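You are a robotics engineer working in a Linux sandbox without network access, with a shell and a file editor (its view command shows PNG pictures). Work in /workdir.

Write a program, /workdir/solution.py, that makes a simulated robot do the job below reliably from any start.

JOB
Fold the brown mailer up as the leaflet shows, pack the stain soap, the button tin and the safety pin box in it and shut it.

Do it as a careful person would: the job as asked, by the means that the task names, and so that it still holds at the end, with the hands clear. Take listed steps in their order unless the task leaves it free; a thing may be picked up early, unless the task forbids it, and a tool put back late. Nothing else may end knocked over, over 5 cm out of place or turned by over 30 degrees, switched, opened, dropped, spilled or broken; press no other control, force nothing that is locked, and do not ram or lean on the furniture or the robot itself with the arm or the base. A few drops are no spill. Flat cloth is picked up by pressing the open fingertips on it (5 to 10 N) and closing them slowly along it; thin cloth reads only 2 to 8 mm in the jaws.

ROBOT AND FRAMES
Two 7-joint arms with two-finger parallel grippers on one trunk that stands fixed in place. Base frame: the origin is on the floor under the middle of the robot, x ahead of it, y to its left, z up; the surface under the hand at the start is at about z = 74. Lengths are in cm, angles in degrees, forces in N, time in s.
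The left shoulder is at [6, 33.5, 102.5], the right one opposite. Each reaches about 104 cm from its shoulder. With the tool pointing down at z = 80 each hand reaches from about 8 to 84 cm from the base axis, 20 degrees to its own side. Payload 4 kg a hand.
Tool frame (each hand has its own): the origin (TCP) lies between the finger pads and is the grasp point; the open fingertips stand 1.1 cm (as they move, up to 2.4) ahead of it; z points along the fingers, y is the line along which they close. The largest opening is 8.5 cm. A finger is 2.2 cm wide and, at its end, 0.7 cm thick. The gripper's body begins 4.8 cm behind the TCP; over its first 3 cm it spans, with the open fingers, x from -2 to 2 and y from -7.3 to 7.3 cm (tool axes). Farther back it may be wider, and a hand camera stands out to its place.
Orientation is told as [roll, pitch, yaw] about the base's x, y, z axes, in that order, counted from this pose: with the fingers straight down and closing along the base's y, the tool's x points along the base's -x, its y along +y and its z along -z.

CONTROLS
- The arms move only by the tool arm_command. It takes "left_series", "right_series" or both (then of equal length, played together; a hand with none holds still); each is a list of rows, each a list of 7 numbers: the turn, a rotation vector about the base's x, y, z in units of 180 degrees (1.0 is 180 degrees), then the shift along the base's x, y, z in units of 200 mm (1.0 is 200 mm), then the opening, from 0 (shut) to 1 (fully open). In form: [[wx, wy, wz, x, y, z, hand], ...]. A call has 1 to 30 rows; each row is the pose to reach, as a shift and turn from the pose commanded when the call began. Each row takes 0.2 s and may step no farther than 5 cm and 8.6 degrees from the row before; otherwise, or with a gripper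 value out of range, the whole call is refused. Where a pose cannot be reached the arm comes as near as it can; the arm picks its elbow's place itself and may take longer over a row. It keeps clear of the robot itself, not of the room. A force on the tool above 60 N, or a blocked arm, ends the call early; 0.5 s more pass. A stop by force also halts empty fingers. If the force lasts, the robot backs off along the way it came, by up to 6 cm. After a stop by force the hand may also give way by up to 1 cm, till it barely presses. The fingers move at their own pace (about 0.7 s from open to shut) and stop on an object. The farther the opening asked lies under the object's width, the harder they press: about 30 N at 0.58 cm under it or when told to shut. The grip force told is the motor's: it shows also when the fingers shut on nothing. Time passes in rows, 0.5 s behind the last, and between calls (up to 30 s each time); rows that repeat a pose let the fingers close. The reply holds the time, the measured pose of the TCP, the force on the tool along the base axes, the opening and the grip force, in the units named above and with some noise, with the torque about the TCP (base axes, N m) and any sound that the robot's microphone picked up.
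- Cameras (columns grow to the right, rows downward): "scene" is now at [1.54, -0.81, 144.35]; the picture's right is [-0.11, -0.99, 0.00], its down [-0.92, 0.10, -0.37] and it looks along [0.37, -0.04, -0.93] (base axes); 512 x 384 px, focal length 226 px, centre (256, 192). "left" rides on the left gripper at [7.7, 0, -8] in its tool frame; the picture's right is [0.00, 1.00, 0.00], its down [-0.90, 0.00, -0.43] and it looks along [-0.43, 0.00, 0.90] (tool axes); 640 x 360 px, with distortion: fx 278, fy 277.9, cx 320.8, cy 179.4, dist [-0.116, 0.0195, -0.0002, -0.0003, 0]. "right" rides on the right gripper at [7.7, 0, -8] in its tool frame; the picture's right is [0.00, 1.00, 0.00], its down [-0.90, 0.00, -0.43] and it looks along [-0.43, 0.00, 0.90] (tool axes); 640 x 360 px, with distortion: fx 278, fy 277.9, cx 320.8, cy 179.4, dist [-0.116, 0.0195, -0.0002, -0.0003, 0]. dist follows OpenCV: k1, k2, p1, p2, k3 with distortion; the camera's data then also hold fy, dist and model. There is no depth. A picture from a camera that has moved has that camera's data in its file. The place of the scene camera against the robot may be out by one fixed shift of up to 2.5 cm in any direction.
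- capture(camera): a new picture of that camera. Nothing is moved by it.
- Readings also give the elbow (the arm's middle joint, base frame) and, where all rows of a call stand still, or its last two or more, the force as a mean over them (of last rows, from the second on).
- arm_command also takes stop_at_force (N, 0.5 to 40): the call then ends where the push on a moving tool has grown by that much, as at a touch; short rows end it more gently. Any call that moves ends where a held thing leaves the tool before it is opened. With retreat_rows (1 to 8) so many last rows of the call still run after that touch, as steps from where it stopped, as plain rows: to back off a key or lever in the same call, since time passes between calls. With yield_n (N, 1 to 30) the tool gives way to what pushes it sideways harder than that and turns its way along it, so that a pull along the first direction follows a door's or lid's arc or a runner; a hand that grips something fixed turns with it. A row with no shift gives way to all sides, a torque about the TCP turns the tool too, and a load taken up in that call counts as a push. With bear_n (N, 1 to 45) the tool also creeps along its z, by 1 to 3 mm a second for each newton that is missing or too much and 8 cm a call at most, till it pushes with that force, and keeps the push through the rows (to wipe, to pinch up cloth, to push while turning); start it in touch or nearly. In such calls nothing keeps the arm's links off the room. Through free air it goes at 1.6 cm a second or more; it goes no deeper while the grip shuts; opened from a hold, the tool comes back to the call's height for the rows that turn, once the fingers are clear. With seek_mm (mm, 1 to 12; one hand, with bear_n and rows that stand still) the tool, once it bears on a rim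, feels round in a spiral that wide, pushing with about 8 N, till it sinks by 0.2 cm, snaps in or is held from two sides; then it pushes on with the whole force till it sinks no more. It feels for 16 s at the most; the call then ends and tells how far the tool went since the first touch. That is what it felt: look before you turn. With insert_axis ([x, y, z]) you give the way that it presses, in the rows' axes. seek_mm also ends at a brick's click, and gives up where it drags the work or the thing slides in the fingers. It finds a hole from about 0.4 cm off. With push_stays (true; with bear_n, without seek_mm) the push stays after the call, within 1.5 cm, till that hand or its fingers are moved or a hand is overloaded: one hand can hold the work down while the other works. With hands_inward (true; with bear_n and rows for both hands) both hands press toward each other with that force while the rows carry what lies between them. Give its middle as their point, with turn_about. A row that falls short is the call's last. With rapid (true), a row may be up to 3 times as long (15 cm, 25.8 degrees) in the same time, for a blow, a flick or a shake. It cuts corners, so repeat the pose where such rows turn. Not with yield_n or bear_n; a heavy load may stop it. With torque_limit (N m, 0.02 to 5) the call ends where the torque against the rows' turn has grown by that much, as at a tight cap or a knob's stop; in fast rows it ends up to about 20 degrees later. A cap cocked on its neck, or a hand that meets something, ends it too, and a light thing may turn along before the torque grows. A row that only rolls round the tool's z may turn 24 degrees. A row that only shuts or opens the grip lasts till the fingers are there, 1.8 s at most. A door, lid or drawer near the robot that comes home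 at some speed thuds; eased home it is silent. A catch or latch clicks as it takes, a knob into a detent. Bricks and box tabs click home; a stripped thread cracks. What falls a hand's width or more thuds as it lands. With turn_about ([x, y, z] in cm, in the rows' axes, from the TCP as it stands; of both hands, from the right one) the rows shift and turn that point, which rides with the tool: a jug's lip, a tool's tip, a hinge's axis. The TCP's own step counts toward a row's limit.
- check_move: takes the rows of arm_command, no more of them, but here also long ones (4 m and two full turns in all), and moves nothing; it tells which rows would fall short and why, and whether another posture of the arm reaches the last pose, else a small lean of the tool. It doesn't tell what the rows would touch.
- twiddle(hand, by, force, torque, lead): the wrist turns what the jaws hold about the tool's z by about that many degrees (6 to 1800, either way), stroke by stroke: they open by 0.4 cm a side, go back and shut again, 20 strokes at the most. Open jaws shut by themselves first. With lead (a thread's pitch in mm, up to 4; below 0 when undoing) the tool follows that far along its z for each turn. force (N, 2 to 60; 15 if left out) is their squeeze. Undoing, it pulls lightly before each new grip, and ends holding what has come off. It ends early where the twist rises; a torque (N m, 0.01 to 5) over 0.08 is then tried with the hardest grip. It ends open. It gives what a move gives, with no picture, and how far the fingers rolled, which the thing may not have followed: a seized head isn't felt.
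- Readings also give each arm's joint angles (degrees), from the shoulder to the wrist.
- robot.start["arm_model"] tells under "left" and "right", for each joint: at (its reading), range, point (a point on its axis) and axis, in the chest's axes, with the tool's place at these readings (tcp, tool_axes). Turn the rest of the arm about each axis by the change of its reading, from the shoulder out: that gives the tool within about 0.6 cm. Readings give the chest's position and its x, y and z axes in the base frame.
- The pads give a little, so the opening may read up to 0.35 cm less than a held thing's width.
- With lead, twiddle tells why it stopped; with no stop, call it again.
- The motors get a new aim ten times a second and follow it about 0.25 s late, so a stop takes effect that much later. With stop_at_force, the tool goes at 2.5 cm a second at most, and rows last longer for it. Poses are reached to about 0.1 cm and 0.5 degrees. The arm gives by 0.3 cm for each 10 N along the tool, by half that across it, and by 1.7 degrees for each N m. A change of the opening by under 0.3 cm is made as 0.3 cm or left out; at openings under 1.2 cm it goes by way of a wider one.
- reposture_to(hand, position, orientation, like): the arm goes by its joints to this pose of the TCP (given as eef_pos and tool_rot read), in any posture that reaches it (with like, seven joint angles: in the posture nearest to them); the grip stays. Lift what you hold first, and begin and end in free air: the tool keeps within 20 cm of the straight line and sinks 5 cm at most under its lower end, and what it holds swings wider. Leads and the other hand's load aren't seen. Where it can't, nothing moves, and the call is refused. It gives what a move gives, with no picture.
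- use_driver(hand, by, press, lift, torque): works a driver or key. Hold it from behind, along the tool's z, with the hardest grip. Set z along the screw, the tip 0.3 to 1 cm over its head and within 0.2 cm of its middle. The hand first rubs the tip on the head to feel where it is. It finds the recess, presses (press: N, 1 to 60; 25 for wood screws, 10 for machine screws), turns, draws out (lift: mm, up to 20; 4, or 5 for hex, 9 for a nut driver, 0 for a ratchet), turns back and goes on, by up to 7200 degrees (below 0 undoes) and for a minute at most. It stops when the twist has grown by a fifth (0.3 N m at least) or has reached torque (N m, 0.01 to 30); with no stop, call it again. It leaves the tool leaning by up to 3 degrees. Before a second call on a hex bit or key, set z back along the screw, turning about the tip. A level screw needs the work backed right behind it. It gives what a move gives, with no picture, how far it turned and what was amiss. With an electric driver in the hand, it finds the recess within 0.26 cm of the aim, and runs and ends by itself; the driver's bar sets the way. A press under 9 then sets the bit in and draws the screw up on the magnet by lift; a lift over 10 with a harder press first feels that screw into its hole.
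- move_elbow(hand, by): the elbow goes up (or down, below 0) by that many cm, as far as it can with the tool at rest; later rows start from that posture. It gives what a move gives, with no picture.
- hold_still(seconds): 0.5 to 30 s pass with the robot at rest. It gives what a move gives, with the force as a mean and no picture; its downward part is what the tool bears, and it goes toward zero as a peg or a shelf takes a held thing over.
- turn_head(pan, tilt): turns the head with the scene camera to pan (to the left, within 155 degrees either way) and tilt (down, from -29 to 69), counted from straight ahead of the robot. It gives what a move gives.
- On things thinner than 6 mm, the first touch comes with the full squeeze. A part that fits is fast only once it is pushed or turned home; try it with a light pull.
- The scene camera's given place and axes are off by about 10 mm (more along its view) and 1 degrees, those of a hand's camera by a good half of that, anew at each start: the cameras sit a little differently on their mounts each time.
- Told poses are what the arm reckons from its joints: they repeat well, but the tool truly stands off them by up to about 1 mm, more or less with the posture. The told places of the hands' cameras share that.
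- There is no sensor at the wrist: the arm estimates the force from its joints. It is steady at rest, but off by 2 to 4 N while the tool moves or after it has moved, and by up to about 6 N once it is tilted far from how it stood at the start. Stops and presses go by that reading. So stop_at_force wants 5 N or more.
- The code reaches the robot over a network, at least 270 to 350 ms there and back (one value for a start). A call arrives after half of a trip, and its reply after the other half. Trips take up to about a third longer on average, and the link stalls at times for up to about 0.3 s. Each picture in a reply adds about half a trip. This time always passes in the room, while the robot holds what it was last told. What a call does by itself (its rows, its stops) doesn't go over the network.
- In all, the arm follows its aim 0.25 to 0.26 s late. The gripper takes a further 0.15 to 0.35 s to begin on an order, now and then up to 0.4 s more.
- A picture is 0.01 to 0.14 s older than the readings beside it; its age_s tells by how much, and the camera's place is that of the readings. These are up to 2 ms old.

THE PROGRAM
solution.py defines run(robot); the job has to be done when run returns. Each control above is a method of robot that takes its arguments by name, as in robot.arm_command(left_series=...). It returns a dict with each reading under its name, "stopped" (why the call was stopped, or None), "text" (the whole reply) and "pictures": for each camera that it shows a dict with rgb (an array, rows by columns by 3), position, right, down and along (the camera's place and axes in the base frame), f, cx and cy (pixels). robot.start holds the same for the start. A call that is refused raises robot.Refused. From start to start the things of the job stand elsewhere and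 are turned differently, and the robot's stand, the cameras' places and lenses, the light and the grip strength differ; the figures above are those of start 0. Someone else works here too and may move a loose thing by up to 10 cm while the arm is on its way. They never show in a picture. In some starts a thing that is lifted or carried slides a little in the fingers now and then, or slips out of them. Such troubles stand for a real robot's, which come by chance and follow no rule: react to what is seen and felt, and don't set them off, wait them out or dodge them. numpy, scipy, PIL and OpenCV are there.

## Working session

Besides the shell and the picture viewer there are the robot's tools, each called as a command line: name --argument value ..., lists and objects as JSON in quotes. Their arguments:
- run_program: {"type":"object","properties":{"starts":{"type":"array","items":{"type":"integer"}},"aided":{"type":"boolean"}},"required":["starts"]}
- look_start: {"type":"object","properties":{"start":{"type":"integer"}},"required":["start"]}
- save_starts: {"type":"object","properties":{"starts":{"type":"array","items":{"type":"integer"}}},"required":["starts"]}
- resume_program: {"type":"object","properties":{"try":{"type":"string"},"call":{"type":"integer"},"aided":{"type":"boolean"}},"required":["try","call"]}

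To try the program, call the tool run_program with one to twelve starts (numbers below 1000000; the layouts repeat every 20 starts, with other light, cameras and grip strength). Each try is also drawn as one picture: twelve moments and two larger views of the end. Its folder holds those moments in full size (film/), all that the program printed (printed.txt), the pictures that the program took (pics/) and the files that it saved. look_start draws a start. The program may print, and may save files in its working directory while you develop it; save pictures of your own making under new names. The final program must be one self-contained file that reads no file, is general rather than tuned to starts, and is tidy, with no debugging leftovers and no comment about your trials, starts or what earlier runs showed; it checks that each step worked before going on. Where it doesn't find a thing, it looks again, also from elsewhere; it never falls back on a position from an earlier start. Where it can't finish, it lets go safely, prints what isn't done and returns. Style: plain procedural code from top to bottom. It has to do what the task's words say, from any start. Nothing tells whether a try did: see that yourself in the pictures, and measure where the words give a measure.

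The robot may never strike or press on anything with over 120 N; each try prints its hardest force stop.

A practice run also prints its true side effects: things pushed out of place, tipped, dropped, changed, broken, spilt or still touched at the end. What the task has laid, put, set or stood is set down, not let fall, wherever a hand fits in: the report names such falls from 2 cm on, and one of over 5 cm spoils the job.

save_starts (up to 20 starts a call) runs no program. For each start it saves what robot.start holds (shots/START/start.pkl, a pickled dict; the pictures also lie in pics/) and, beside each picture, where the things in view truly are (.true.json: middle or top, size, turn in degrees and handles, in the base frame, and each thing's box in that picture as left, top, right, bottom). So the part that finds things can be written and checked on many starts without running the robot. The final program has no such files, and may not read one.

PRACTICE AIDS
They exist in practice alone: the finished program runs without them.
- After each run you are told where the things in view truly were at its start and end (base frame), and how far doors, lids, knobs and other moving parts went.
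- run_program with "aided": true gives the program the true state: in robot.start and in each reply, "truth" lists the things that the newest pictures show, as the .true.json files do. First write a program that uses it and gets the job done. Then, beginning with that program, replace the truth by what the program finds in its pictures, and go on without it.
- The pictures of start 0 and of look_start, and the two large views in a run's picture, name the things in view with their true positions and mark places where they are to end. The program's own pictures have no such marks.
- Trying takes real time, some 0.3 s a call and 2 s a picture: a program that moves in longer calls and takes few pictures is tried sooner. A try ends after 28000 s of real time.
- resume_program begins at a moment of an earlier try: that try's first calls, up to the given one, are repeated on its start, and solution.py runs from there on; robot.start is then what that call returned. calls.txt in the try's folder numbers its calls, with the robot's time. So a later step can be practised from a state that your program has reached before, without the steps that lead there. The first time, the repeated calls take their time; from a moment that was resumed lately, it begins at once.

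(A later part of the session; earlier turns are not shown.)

```bash
cd /workdir; cat mk.sh; wc -l src/*; cat src/a_base.py
```

```text
#!/bin/sh
# ./mk.sh [extra files] -> sol.py (final program) and solution.py (with extras appended)
cat src/[a-e]_*.py > sol.py; cat sol.py "$@" > solution.py; python3 -m py_compile solution.py
  315 src/a_base.py
  298 src/b_see.py
  395 src/c_fold.py
    0 src/d_pack.py
   73 src/e_run.py
 1081 total
"""Folds a flat mailer blank, packs three small goods into it and shuts it.

Places on the mailer are given in its own frame: u runs from the front wall toward the lid, v to the
left and z up from the table. Lengths are in cm and angles in degrees. A pose of a hand is a list
[position, rotation, opening]; None keeps what the hand has.
"""
import cv2
import numpy as np
from scipy.optimize import least_squares
from scipy.spatial.transform import Rotation

LEFT, RIGHT = 1, -1
NAME = {LEFT: 'left', RIGHT: 'right'}
TABLE = 74.0
CARD = 0.3
STROKE = 8.5
PAD_WIDE, PAD_THICK = 1.05, 0.65
DOWN = np.diag([-1.0, 1.0, -1.0])

now = {}     # the robot, its last reply, the commanded poses and what is known of the table
model = {}   # the mailer's place, its fold angles and the corrections to the cameras' mounts


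class Stuck(Exception):
    """A step cannot go on as it stands."""


# ---------------------------------------------------------------- geometry

def vec(*values):
    return np.array(values, float)


def unit(v):
    return np.asarray(v, float) / np.linalg.norm(v)


def sin(angle):
    return np.sin(np.radians(angle))


def cos(angle):
    return np.cos(np.radians(angle))


def turn(axis, angle):
    return cv2.Rodrigues(unit(axis) * np.radians(angle))[0]


def through(keys, steps):
    """Points on the straight lines from each key to the next."""
    return [point for a, b in zip(keys, keys[1:]) for point in np.linspace(a, b, steps + 1)[1:]]


def compose(tilt_x, tilt_y, yaw):
    return Rotation.from_rotvec([tilt_x, tilt_y, 0], degrees=True).as_matrix() @ turn([0, 0, 1], yaw) @ DOWN


def decompose(rotation, side):
    """The inverse of compose, with the yaw in the range that this arm's last joint covers."""
    axis = np.cross(rotation[:, 2], [0, 0, 1])
    length = np.linalg.norm(axis)
    tilt = axis / max(length, 1e-9) * np.arctan2(length, -rotation[2, 2])
    flat = Rotation.from_rotvec(-tilt).as_matrix() @ rotation @ DOWN
    lowest = 130 * side - 180
    yaw = (np.degrees(np.arctan2(flat[1, 0], flat[0, 0])) - lowest) % 360 + lowest
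    return vec(*np.degrees(tilt[:2]), yaw)


def box_axes():
    return turn([0, 0, 1], model['yaw'])


def box_origin():
    return vec(model['x'], model['y'], TABLE)


def lean(to_u, to_v, yaw):
    """A tool whose wrist leans toward u and v; at yaw 0 its camera is on the front wall's side."""
    return box_axes() @ compose(-to_v, to_u, yaw)


def aim(to_wrist, to_camera):
    z = -unit(to_wrist)
    x = unit(to_camera - z * np.dot(to_camera, z))
    return box_axes() @ np.column_stack([x, np.cross(z, x), z])


def finger_length(opening):
    """How far the fingertips stand ahead of the tool's origin."""
    return np.interp(opening, [0, .2, .35, .5, .65, .8, 1], [2.37, 2.36, 2.29, 2.15, 1.95, 1.68, 1.1])


def at(u, v, z, rotation, opening=0, offset=(0, 0, 0)):
    """The pose that puts the fingertips' middle, moved by offset in tool axes, on a place of the mailer."""
    point = box_origin() + box_axes() @ vec(u, v, z)
    return [point - rotation @ (vec(0, 0, finger_length(opening)) + offset), rotation, opening]


def against(point, normal, rotation, opening=0):
    """The pose that puts the fingertips' leading corner on a face with this normal."""
    lead = np.clip(-8 * rotation.T @ box_axes() @ normal, -1, 1)
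    corner = vec(PAD_WIDE * lead[0], (PAD_THICK + opening * STROKE / 2) * lead[1], 0)
    return at(*point, rotation, opening, corner)


def upon(u, v, z, rotation, opening=0):
    """The pose that puts the fingertips' lower edge at the height z."""
    return at(u, v, z, rotation, opening, vec(PAD_WIDE * np.clip(-8 * rotation[2, 0], -1, 1), 0, 0))


# ---------------------------------------------------------------- the blank

def both_sides(half):
    return half + [(u, -v) for u, v in reversed(half)]


def blank_panels():
    """For each panel: the panel it hangs on, a point and the axis of its crease, and its flat outline."""
    ear = [(5.95, 8.95), (5.95, 14.2), (10.2, 14.2), (11.5, 11.7), (11.7, 8.95)]
    wing = [(12.1, 8.2), (12.9, 10.2), (14, 11.8), (15.3, 13), (16.7, 13.6), (20.4, 13.6), (22.3, 8.2)]
    outer = [(-5.85, 9.3), (-5.85, 15.65), (5.85, 15.65), (5.85, 9.3)]
    top = [(-5.45, 15.65), (-5.45, 16.3), (5.45, 16.3), (5.45, 15.65)]
    inner = [(5.4, 16.3), (5.2, 22.45), (4, 22.45), (4, 22.8), (2, 22.8), (2, 22.45)]
    inner += [(-u, v) for u, v in reversed(inner)]
    tuck = [(22.9, 7.75), (26.6, 7.75), (28, 7.15), (28.6, 5.75)]
    panels = {'floor': (None, None, None, both_sides([(-5.65, 9.3), (5.65, 9.3)])),
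              'front': ('floor', (-5.65, 0), (0, 1, 0), both_sides([(-11.9, 8.9), (-5.65, 8.9)])),
              'back': ('floor', (5.65, 0), (0, -1, 0), both_sides([(5.65, 8.9), (11.95, 8.9)])),
              'lid': ('back', (11.95, 0), (0, -1, 0), both_sides([(11.95, 8.2), (22.9, 8.2)])),
              'tuck': ('lid', (22.9, 0), (0, -1, 0), both_sides(tuck))}
    for side in NAME:
        for name, parent, crease, outline in (('front ear', 'front', 8.95, [(-u, v) for u, v in ear]),
                                              ('back ear', 'back', 8.95, ear),
                                              ('wing', 'lid', 8.2, wing),
                                              ('outer', 'floor', 9.3, outer),
                                              ('top', ('outer', side), 15.65, top),
                                              ('inner', ('top', side), 16.3, inner)):
            panels[name, side] = (parent, (0, side * crease), (side, 0, 0), [(u, side * v) for u, v in outline])
    return panels


PANELS = blank_panels()


def panel_frames(folds):
    frames = {'floor': (np.eye(3), np.zeros(3))}
    for name, (parent, crease, axis, _) in PANELS.items():
        if parent:
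            rotation, pivot = turn(axis, folds.get(name, 0)), vec(*crease, CARD / 2)
            base, shift = frames[parent]
            frames[name] = base @ rotation, base @ (pivot - rotation @ pivot) + shift
    return frames


def outside(name, folds, u, v, gap=0):
    """Where the blank's underside point (u, v) gets to with these folds, and the normal there."""
    rotation, shift = panel_frames(folds)[name]
    return rotation @ vec(u, v, -gap) + shift, -rotation[:, 2]


# ---------------------------------------------------------------- moving the arms

def reading(side, name):
    return np.array(now['reply'][f'{NAME[side]}_{name}'], float)


def measured(side):
    rotation = Rotation.from_euler('xyz', reading(side, 'tool_rot'), degrees=True).as_matrix() @ DOWN
    return reading(side, 'eef_pos'), rotation


def fingertip(side):
    position, rotation = measured(side)
    return box_axes().T @ (position + rotation[:, 2] * finger_length(now[side][2]) - box_origin())


def turn_between(start, end, side):
    change = decompose(end, side) - decompose(start, side)
    if abs(change[2]) > 335:
        change[2] -= 360 * np.sign(change[2])
    return change


def blend(start, end, share, side):
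    angles = decompose(start[1], side) + turn_between(start[1], end[1], side) * share
    return [start[0] + (end[0] - start[0]) * share, compose(*angles), end[2]]


def rows_between(start, end, speed, side):
    change = turn_between(start[1], end[1], side)
    angle = np.linalg.norm(change[:2]) + abs(change[2])
    return max(1, int(np.ceil(max(np.linalg.norm(end[0] - start[0]) / speed, angle / 8.2) - 1e-6)))


def plan_rows(paths, speed):
    """Cuts the hands' paths into rows that the robot takes, pose by pose and in step with each other."""
    rows = {side: [now[side]] for side in paths}
    for index in range(max(map(len, paths.values()))):
        legs = {}
        for side, path in paths.items():
            start, goal = rows[side][-1], path[min(index, len(path) - 1)]
            legs[side] = start, [old if new is None else new for old, new in zip(start, goal)]
        count = max(rows_between(*legs[side], speed, side) for side in paths)
        for side in paths:
            rows[side] += [blend(*legs[side], (k + 1) / count, side) for k in range(count)]
    return {side: rows[side][1:] for side in paths}


def move(paths, speed=4.0, loaded=False, **options):
    """Runs one path for each hand named, at speed cm a row at most."""
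    rows = plan_rows(paths, speed)
    while any(rows.values()):
        series = {}
        for side in rows:
            position, rotation, _ = now[side]
            series[NAME[side] + '_series'] = [
                [*(Rotation.from_matrix(r @ rotation.T).as_rotvec() / np.pi).tolist(),
                 *((p - position) / 20).tolist(), float(np.clip(o, 0, 1))] for p, r, o in rows[side][:30]]
        reply = now['reply'] = now['robot'].arm_command(**series, **options)
        stop = reply['stopped'] or ('a pose is out of reach' if 'out of reach' in reply['text'] else '')
        for side in rows:
            last = rows[side][:30][-1]
            now[side] = [*measured(side), last[2]] if stop else last
        if not stop:
            rows = {side: rest[30:] for side, rest in rows.items()}
        elif 'left the tool' in stop and not loaded:
            done = int(stop.split('row ')[1].split()[0]) - 1
            rows = plan_rows({side: rest[done:] for side, rest in rows.items()}, 4.9)
        elif 'as much as was asked' in stop:
            return
        else:
            raise Stuck(stop)


def go(side, path, **options):
    move({side: path}, **options)


def grip(side, width):
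    """Sets the fingers and returns the width that they come to."""
    go(side, [[None, None, width / STROKE]] * 5)
    return float(reading(side, 'gripper_width'))


def drawn_back(pose, distance):
    return [pose[0] - pose[1][:, 2] * distance, pose[1], pose[2]]


def raised(pose, height):
    return [pose[0] + vec(0, 0, height), pose[1], pose[2]]


def arm_places(side, angles):
    """The tool's position and rotation and a point on each joint for these joint angles."""
    arm = now['robot'].start['arm_model'][NAME[side]]
    rotation, shift, points = np.eye(3), vec(*now['reply']['chest position']), []
    for axis, point, change in zip(arm['axis'], np.array(arm['point']), angles - arm['at']):
        points.append(rotation @ point + shift)
        step = turn(axis, change)
        rotation, shift = rotation @ step, rotation @ (point - step @ point) + shift
    return rotation @ arm['tcp'] + shift, rotation @ np.transpose(arm['tool_axes']), points


def swing_elbow(side, swivel):
    """Turns the elbow to stand swivel degrees outward of straight up, the tool staying where it is."""
    position, rotation, _ = now[side]

    def misfit(angles):
        tool, axes, points = arm_places(side, angles)
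        line, elbow = unit(points[5] - points[1]), points[3] - points[1]
        up = unit(vec(0, 0, 1) - line * line[2])
        outward = np.degrees(np.arctan2(side * elbow @ np.cross(up, line), elbow @ up))
        return np.r_[tool - position, 20 * (axes - rotation).ravel(), .1 * (outward - swivel)]

    angles = reading(side, 'joint angles')
    if abs(misfit(angles)[-1]) > .5 or angles[5] < 0:
        low, high = vec(-175, -20, -175, 2, -175, 0, -175), vec(175, 126, 175, 145, 175, 117, 175)
        guesses = np.clip(angles, low, high), vec(0, 30, 0, 100, 0, 55, -90), vec(0, 30, 0, 100, 0, 55, 90)
        fits = (least_squares(misfit, guess, bounds=(low, high), x_scale=50, ftol=1e-4) for guess in guesses)
        like = next((found.x for found in fits if found.cost < .05), angles)
        orientation = Rotation.from_matrix(rotation @ DOWN).as_euler('xyz', degrees=True)
        try:
            now['reply'] = now['robot'].reposture_to(hand=NAME[side], position=position.tolist(),
                                                     orientation=orientation.tolist(), like=like.tolist())
        except now['robot'].Refused:
            now['reply'] = now['robot'].move_elbow(hand=NAME[side], by=20)


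def rest_pose(side, yaw=230):
    """Beside the mailer and above it; at the usual yaw the camera looks across it."""
    return at(0, 22 * side, 21, lean(0, 0, yaw * side), 1)


def rest(*sides):
    move({side: [rest_pose(side)] for side in sides})


def ready(left, right):
    """Gives each hand, where it rests, the yaw and the elbow's swivel that the next step needs."""
    wanted = {LEFT: left, RIGHT: right}
    move({side: [rest_pose(side, yaw * side)] for side, (yaw, _) in wanted.items()})
    for side, (_, swivel) in wanted.items():
        swing_elbow(side, swivel)


def press(side, u, v, rotation, opening, depth, height=14):
    """Holds the mailer down with the fingertips."""
    go(side, [upon(u, v, height, rotation, opening), upon(u, v, 1.3, rotation, opening)])
    go(side, [upon(u, v, CARD - depth, rotation, opening)], speed=.5)


def lift_off(side, height=18):
    go(side, [raised(now[side], height)])
    rest(side)
```

```bash
cd /workdir; cat src/b_see.py
```

```text
# ---------------------------------------------------------------- seeing

VIEW_SIZE = (800, 450)


def outline_samples(outline):
    """Points along a panel's outline, and the outline's direction at each."""
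    corners = np.array(outline, float)
    points, directions = [], []
    for a, b in zip(corners, np.roll(corners, -1, axis=0)):
        count = int(round(np.linalg.norm(b - a) / .7))
        points += [vec(*(a + (b - a) * (k + .5) / count), 0) for k in range(count)]
        directions += [vec(*unit(b - a), 0)] * count
    return np.array(points), np.array(directions)


SAMPLES = {name: outline_samples(panel[3]) for name, panel in PANELS.items()}


def prepare(picture, side):
    """A view without lens distortion or colour cast; its tone is 1 on card, -1 on the table, 0 if dark."""
    lens = np.array([[picture['f'], 0, picture['cx'] - .5], [0, picture['fy'], picture['cy'] - .5], [0, 0, 1]])
    pinhole = np.array([[picture['f'], 0, VIEW_SIZE[0] / 2], [0, picture['f'], VIEW_SIZE[1] / 2], [0, 0, 1]])
    maps = cv2.initUndistortRectifyMap(lens, np.array(picture['dist']), None, pinhole, VIEW_SIZE, cv2.CV_32FC1)
    rgb = cv2.GaussianBlur(cv2.remap(picture['rgb'].astype(np.float32), *maps, cv2.INTER_LINEAR), (0, 0), .8) + 1
    tint = np.log(rgb / rgb[..., 1:2])
    lit = rgb.max(axis=2) > 50
    if ('cast', side) not in now:
        table = lit & (tint[..., 0] < -.07) & (rgb[..., 1] > 80)
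        if table.sum() > 10000:
            now['cast', side] = np.median(tint[table], axis=0) - vec(-.165, 0, -.03)
    tint = (tint - now.get(('cast', side), 0)).astype(np.float32)
    return {'side': side, 'f': picture['f'], 'eye': np.array(picture['position']), 'tint': tint, 'rgb': rgb,
            'axes': np.column_stack([picture['right'], picture['down'], picture['along']]),
            'tone': np.clip(tint[..., 0] / .1, -1, 1) * lit}


def take_view(side):
    return prepare(now['robot'].capture(camera=NAME[side])['pictures'][NAME[side]], side)


def camera(view, state):
    """The camera's place, axes and focal length, with the corrections to its mount."""
    mount = vec(*(state['mount', view['side'], k] for k in range(7)))
    axes = view['axes'] @ cv2.Rodrigues(np.radians(mount[3:6]))[0]
    return view['eye'] + view['axes'] @ mount[:3], axes, view['f'] * (1 + mount[6] / 100)


def project(view, state, points):
    eye, axes, focal = camera(view, state)
    local = (points - eye) @ axes
    return local[..., :2] / np.maximum(local[..., 2:], 1) * focal + np.array(VIEW_SIZE) / 2


def sample(image, pixels):
    grid = pixels.astype(np.float32).reshape(-1, pixels.shape[-2], 2)
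    return cv2.remap(image, grid, None, cv2.INTER_LINEAR).reshape(pixels.shape[:-1])


def world_frames(state):
    axes, origin = turn([0, 0, 1], state['yaw']), vec(state['x'], state['y'], TABLE)
    return {name: (axes @ rotation, axes @ shift + origin) for name, (rotation, shift) in panel_frames(state).items()}


def outline_points(state):
    """All outline samples in the base frame: on the underside, on the top side, and a step further along."""
    parts = []
    for name, (rotation, shift) in world_frames(state).items():
        points, directions = SAMPLES[name]
        parts.append(np.stack([points, points + vec(0, 0, CARD), points + .1 * directions]) @ rotation.T + shift)
    return np.concatenate(parts, axis=1)


def silhouette(view, state):
    mask = np.zeros(VIEW_SIZE[::-1], np.uint8)
    for name, (rotation, shift) in world_frames(state).items():
        for z in (0, CARD):
            corners = np.array([(u, v, z) for u, v in PANELS[name][3]]) @ rotation.T + shift
            cv2.fillPoly(mask, [np.round(project(view, state, corners) * 8).astype(np.int32)], 1, shift=3)
    return mask


def match_outline(view, state, window):
    """Pairs the model's silhouette with card-to-table edges up to window pixels from it.

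    Returns the paired samples with their normals and aims, and the number of samples that the
    picture contradicts.
    """
    under, over, along = project(view, state, outline_points(state))
    normal = (along - under)[:, ::-1] * (1, -1)
    normal /= np.linalg.norm(normal, axis=1, keepdims=True) + 1e-9
    mask = silhouette(view, state).astype(np.float32)
    middle = (under + over) / 2
    ahead, behind = sample(mask, middle + 3.5 * normal), sample(mask, middle - 3.5 * normal)
    normal *= np.sign(behind - ahead)[:, None]
    face = (((over - under) * normal).sum(axis=1) > 0).astype(int)
    pixels = np.where(face[:, None], over, under)
    steps = np.arange(-window - 3, window + 4)
    profile = sample(view['tone'], pixels[:, None] + steps[:, None] * normal[:, None])
    drop = profile[:, :-6] - profile[:, 6:]
    best = np.argmax(drop - .3 * abs(steps[3:-3]) / window, axis=1)
    on_rim = abs(behind - ahead) > .9
    paired = np.flatnonzero(on_rim & (drop[np.arange(len(best)), best] > 1.4))
    crossing = profile[paired[:, None], best[paired, None] + np.arange(7)]
    card = (crossing - crossing[:, -1:]) / (crossing[:, :1] - crossing[:, -1:])
    distance = steps[best[paired]] + card.sum(axis=1) - .5
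    aims = (pixels[paired] * normal[paired]).sum(axis=1) + distance
    wrong = on_rim & ((profile[:, 0] < -.6) | (profile[:, window + 3:].min(axis=1) > .6))
    return (face[paired], paired), normal[paired], aims, wrong.sum()


def fit(views, spread):
    """Refines the entries of the model named in spread, which tells how far each may be off.

    Returns the new model and the share of its visible outline that the views bear out.
    """
    names = list(spread)
    prior, width = vec(*(model[name] for name in names)), vec(*spread.values())
    values = prior.copy()

    def misfit(trial, matches):
        state = {**model, **dict(zip(names, trial))}
        points = outline_points(state)
        return np.concatenate([(project(view, state, points[index]) * normal).sum(axis=1) - aims
                               for view, (index, normal, aims, _) in zip(views, matches)])

    for window in (18, 12, 8, 5, 3, 3):
        matches = [match_outline(view, {**model, **dict(zip(names, values))}, window) for view in views]
        errors = misfit(values, matches)
        slopes = np.column_stack([(misfit(values + step, matches) - errors) / .01 for step in .01 * np.eye(len(names))])
        change = np.zeros(len(names))
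        for _ in range(4):
            weighted = slopes.T * .3 / (1 + ((errors + slopes @ change) / (window / 4)) ** 2)
            change = -np.linalg.solve(weighted @ slopes + np.diag(width ** -2),
                                      weighted @ errors + (values - prior) / width ** 2)
        values += change
    good, bad = (abs(errors) < 2.5).sum(), sum(match[3] for match in matches)
    return {**model, **dict(zip(names, values))}, good / (good + bad + 8)


def search_place(views, distance, angle):
    """Tries the mailer at all places within this distance and turn, and keeps the one most on card."""
    points = []
    for name, (rotation, shift) in panel_frames(model).items():
        rim = SAMPLES[name][0]
        points += list((.85 * rim[::4] + .15 * rim.mean(axis=0)) @ rotation.T + shift)
    steps = np.arange(-distance, distance + .1, 1.3)
    places = box_origin() + np.array([(x, y, 0) for x in steps for y in steps])
    scores = {}
    for yaw in model['yaw'] + np.arange(-angle, angle + .1, 4):
        cloud = places[:, None] + np.array(points) @ turn([0, 0, 1], yaw).T
        score = sum(sample(view['tone'], project(view, model, cloud)).sum(axis=1) for view in views)
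        scores[(*places[score.argmax(), :2], yaw)] = score.max()
    model.update(zip(('x', 'y', 'yaw'), max(scores, key=scores.get)))


def search_folds(views, names):
    """Tries each of these creases at all angles, and keeps the one whose silhouette covers the card best."""
    gains = [np.where(view['tone'] == 0, 0, view['tone'] - .3).astype(np.float32) for view in views]

    def score(name, angle):
        state = {**model, name: angle}
        covered = sum(cv2.sumElems(gain * silhouette(view, state))[0] for view, gain in zip(views, gains))
        return covered - .5 * abs(angle - model[name])

    for name in names * min(len(names), 2):
        model[name] = max(range(-6, 100, 6), key=lambda angle: score(name, angle))


def locate(views, unsure=()):
    """Updates the mailer's place and folds from these views; unsure creases may stand at any angle."""
    believed = dict(model)
    for search in (False, True):
        if search:
            search_place(views, 14, 32)
        search_folds(views, list(unsure))
        spread = {name: 5 for name in PANELS if believed[name] or name in unsure}
        state, share = fit(views, {'x': 2, 'y': 2, 'yaw': 5, **spread})
        if share > .75:
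            model.update(state)
            return True
        model.update(believed)
    return False


def look(*unsure):
    """Finds the mailer from the rest poses, or else from further out."""
    if locate([take_view(LEFT), take_view(RIGHT)], unsure):
        return
    for u, v, yaw in ((-8, 19, 180), (-4, 20, 90)):
        move({side: [at(u, v * side, 27, lean(0, 0, yaw * side), 1)] for side in NAME})
        found = locate([take_view(LEFT), take_view(RIGHT)], unsure)
        rest(LEFT, RIGHT)
        if found:
            return
    raise Stuck('the mailer is not to be seen')


# ---------------------------------------------------------------- the first survey

MAP_X, MAP_Y = np.arange(5, 95, .5), np.arange(-70, 90, .5)


def park_pose(side):
    return [vec(42, 13 + 33 * side, TABLE + 24), compose(0, 0, 180 * side), 1]


def unwind():
    """Parks the hands, each rolling the way that takes its last joint away from the end of its range."""
    paths = {}
    for side in NAME:
        way = side * np.sign(reading(side, 'joint angles')[6])
        positions = np.linspace(now[side][0], park_pose(side)[0], 13)
        paths[side] = [[position, compose(0, 0, 15 * k * way), 1] for k, position in enumerate(positions)]
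    move(paths)
    for side in NAME:
        swing_elbow(side, 5)


def find_blank(views):
    """Finds the flat blank anywhere in front of the robot."""
    mounts = {('mount', side, k): .5 for side in NAME for k in range(6)}
    for shift in (0, 15, 2):
        model.update(x=40, y=15, yaw=0)
        if shift:
            move({side: [[vec(46, shift + 22 * side, TABLE + 27), compose(0, 0, 180), 1]] for side in NAME})
            views = [take_view(LEFT), take_view(RIGHT)]
        search_place(views, 26, 60)
        state, share = fit(views, {'x': 3, 'y': 3, 'yaw': 5, **mounts})
        if share > .75:
            model.update(state)
            return
    raise Stuck('the mailer is not to be seen')


def calibrate():
    """Looks at the blank from all round, to learn how the cameras sit on the hands. Returns the views."""
    views = []
    for side in NAME:
        move({hand: [park_pose(hand)] for hand in NAME})
        for x, y, z, to_x, to_y, yaw in ((-3, 0, 24, 0, 0, 15), (3, 0, 14, 0, 15, 90),
                                         (10, 2, 23, -8, 0, 180), (2, 8, 17, 0, 12, 255)):
            position = vec(38 + x, np.clip(model['y'], 10, 16 + 4 * side) + y * side, TABLE + z)
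            go(side, [[position, compose(-to_y * side, to_x, yaw * side), 1]])
            views.append(take_view(side))
    mounts = {('mount', side, k): .7 if k < 6 else .3 for side in NAME for k in range(7)}
    state, _ = fit(views, {'x': 3, 'y': 3, 'yaw': 5, **mounts})
    model.update(state)
    if min(fit([view], {'x': .01})[1] for view in views) < .75:
        return None
    return views


def map_table(views):
    """Notes the table's front edge and how far each place on it is from the things that stand there."""
    grid = np.stack([*np.meshgrid(MAP_X, MAP_Y, indexing='ij'), np.full((len(MAP_X), len(MAP_Y)), TABLE)], axis=2)
    table, card = np.zeros(grid.shape[:2], bool), np.zeros(grid.shape[:2], np.uint8)
    for view in views:
        table |= sample(view['tone'], project(view, model, grid)) < -.8
    table = cv2.morphologyEx(table.astype(np.uint8), cv2.MORPH_OPEN, np.ones((3, 3)))
    now['edge'] = MAP_X[np.argmax(table.sum(axis=1) > 30)] - .25
    for name, (rotation, shift) in world_frames(model).items():
        corners = np.array([(u, v, 0) for u, v in PANELS[name][3]]) @ rotation.T + shift
        cv2.fillPoly(card, [np.round(map_cells(corners)).astype(np.int32)], 1)
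    free = cv2.morphologyEx(table | card, cv2.MORPH_CLOSE, np.ones((5, 5)))
    free[MAP_X < now['edge'] + 1] = 1
    now['room'] = cv2.distanceTransform(free, cv2.DIST_L2, 5) / 2


def map_cells(points):
    return (points[..., 1::-1] - (MAP_Y[0], MAP_X[0])) * 2


def survey():
    views = [prepare(now['robot'].start['pictures'][NAME[side]], side) for side in NAME]
    unwind()
    for _ in range(3):
        model.update({('mount', side, k): 0 for side in NAME for k in range(7)})
        find_blank(views)
        views = calibrate()
        move({side: [park_pose(side)] for side in NAME})
        if views:
            map_table(views)
            rest(LEFT, RIGHT)
            return
        views = [take_view(LEFT), take_view(RIGHT)]
    raise Stuck('the cameras do not agree on where the mailer is')


def best_place(x, beside):
    """The y that leaves most room for the mailer, squared up at x, and for hands at the v's beside it."""
    shape = outline_points({**model, 'x': x, 'y': 0, 'yaw': 0})[0]
    shape = np.vstack([shape[shape[:, 2] < TABLE + 8], [(x, v, TABLE) for v in beside]])
    options = np.arange(-10, 45, .5)
    room = sample(now['room'], map_cells(shape + options[:, None, None] * vec(0, 1, 0))).min(axis=1)
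    return options[np.argmax(np.minimum(room, 2.5) - .02 * abs(options - 10))]
```

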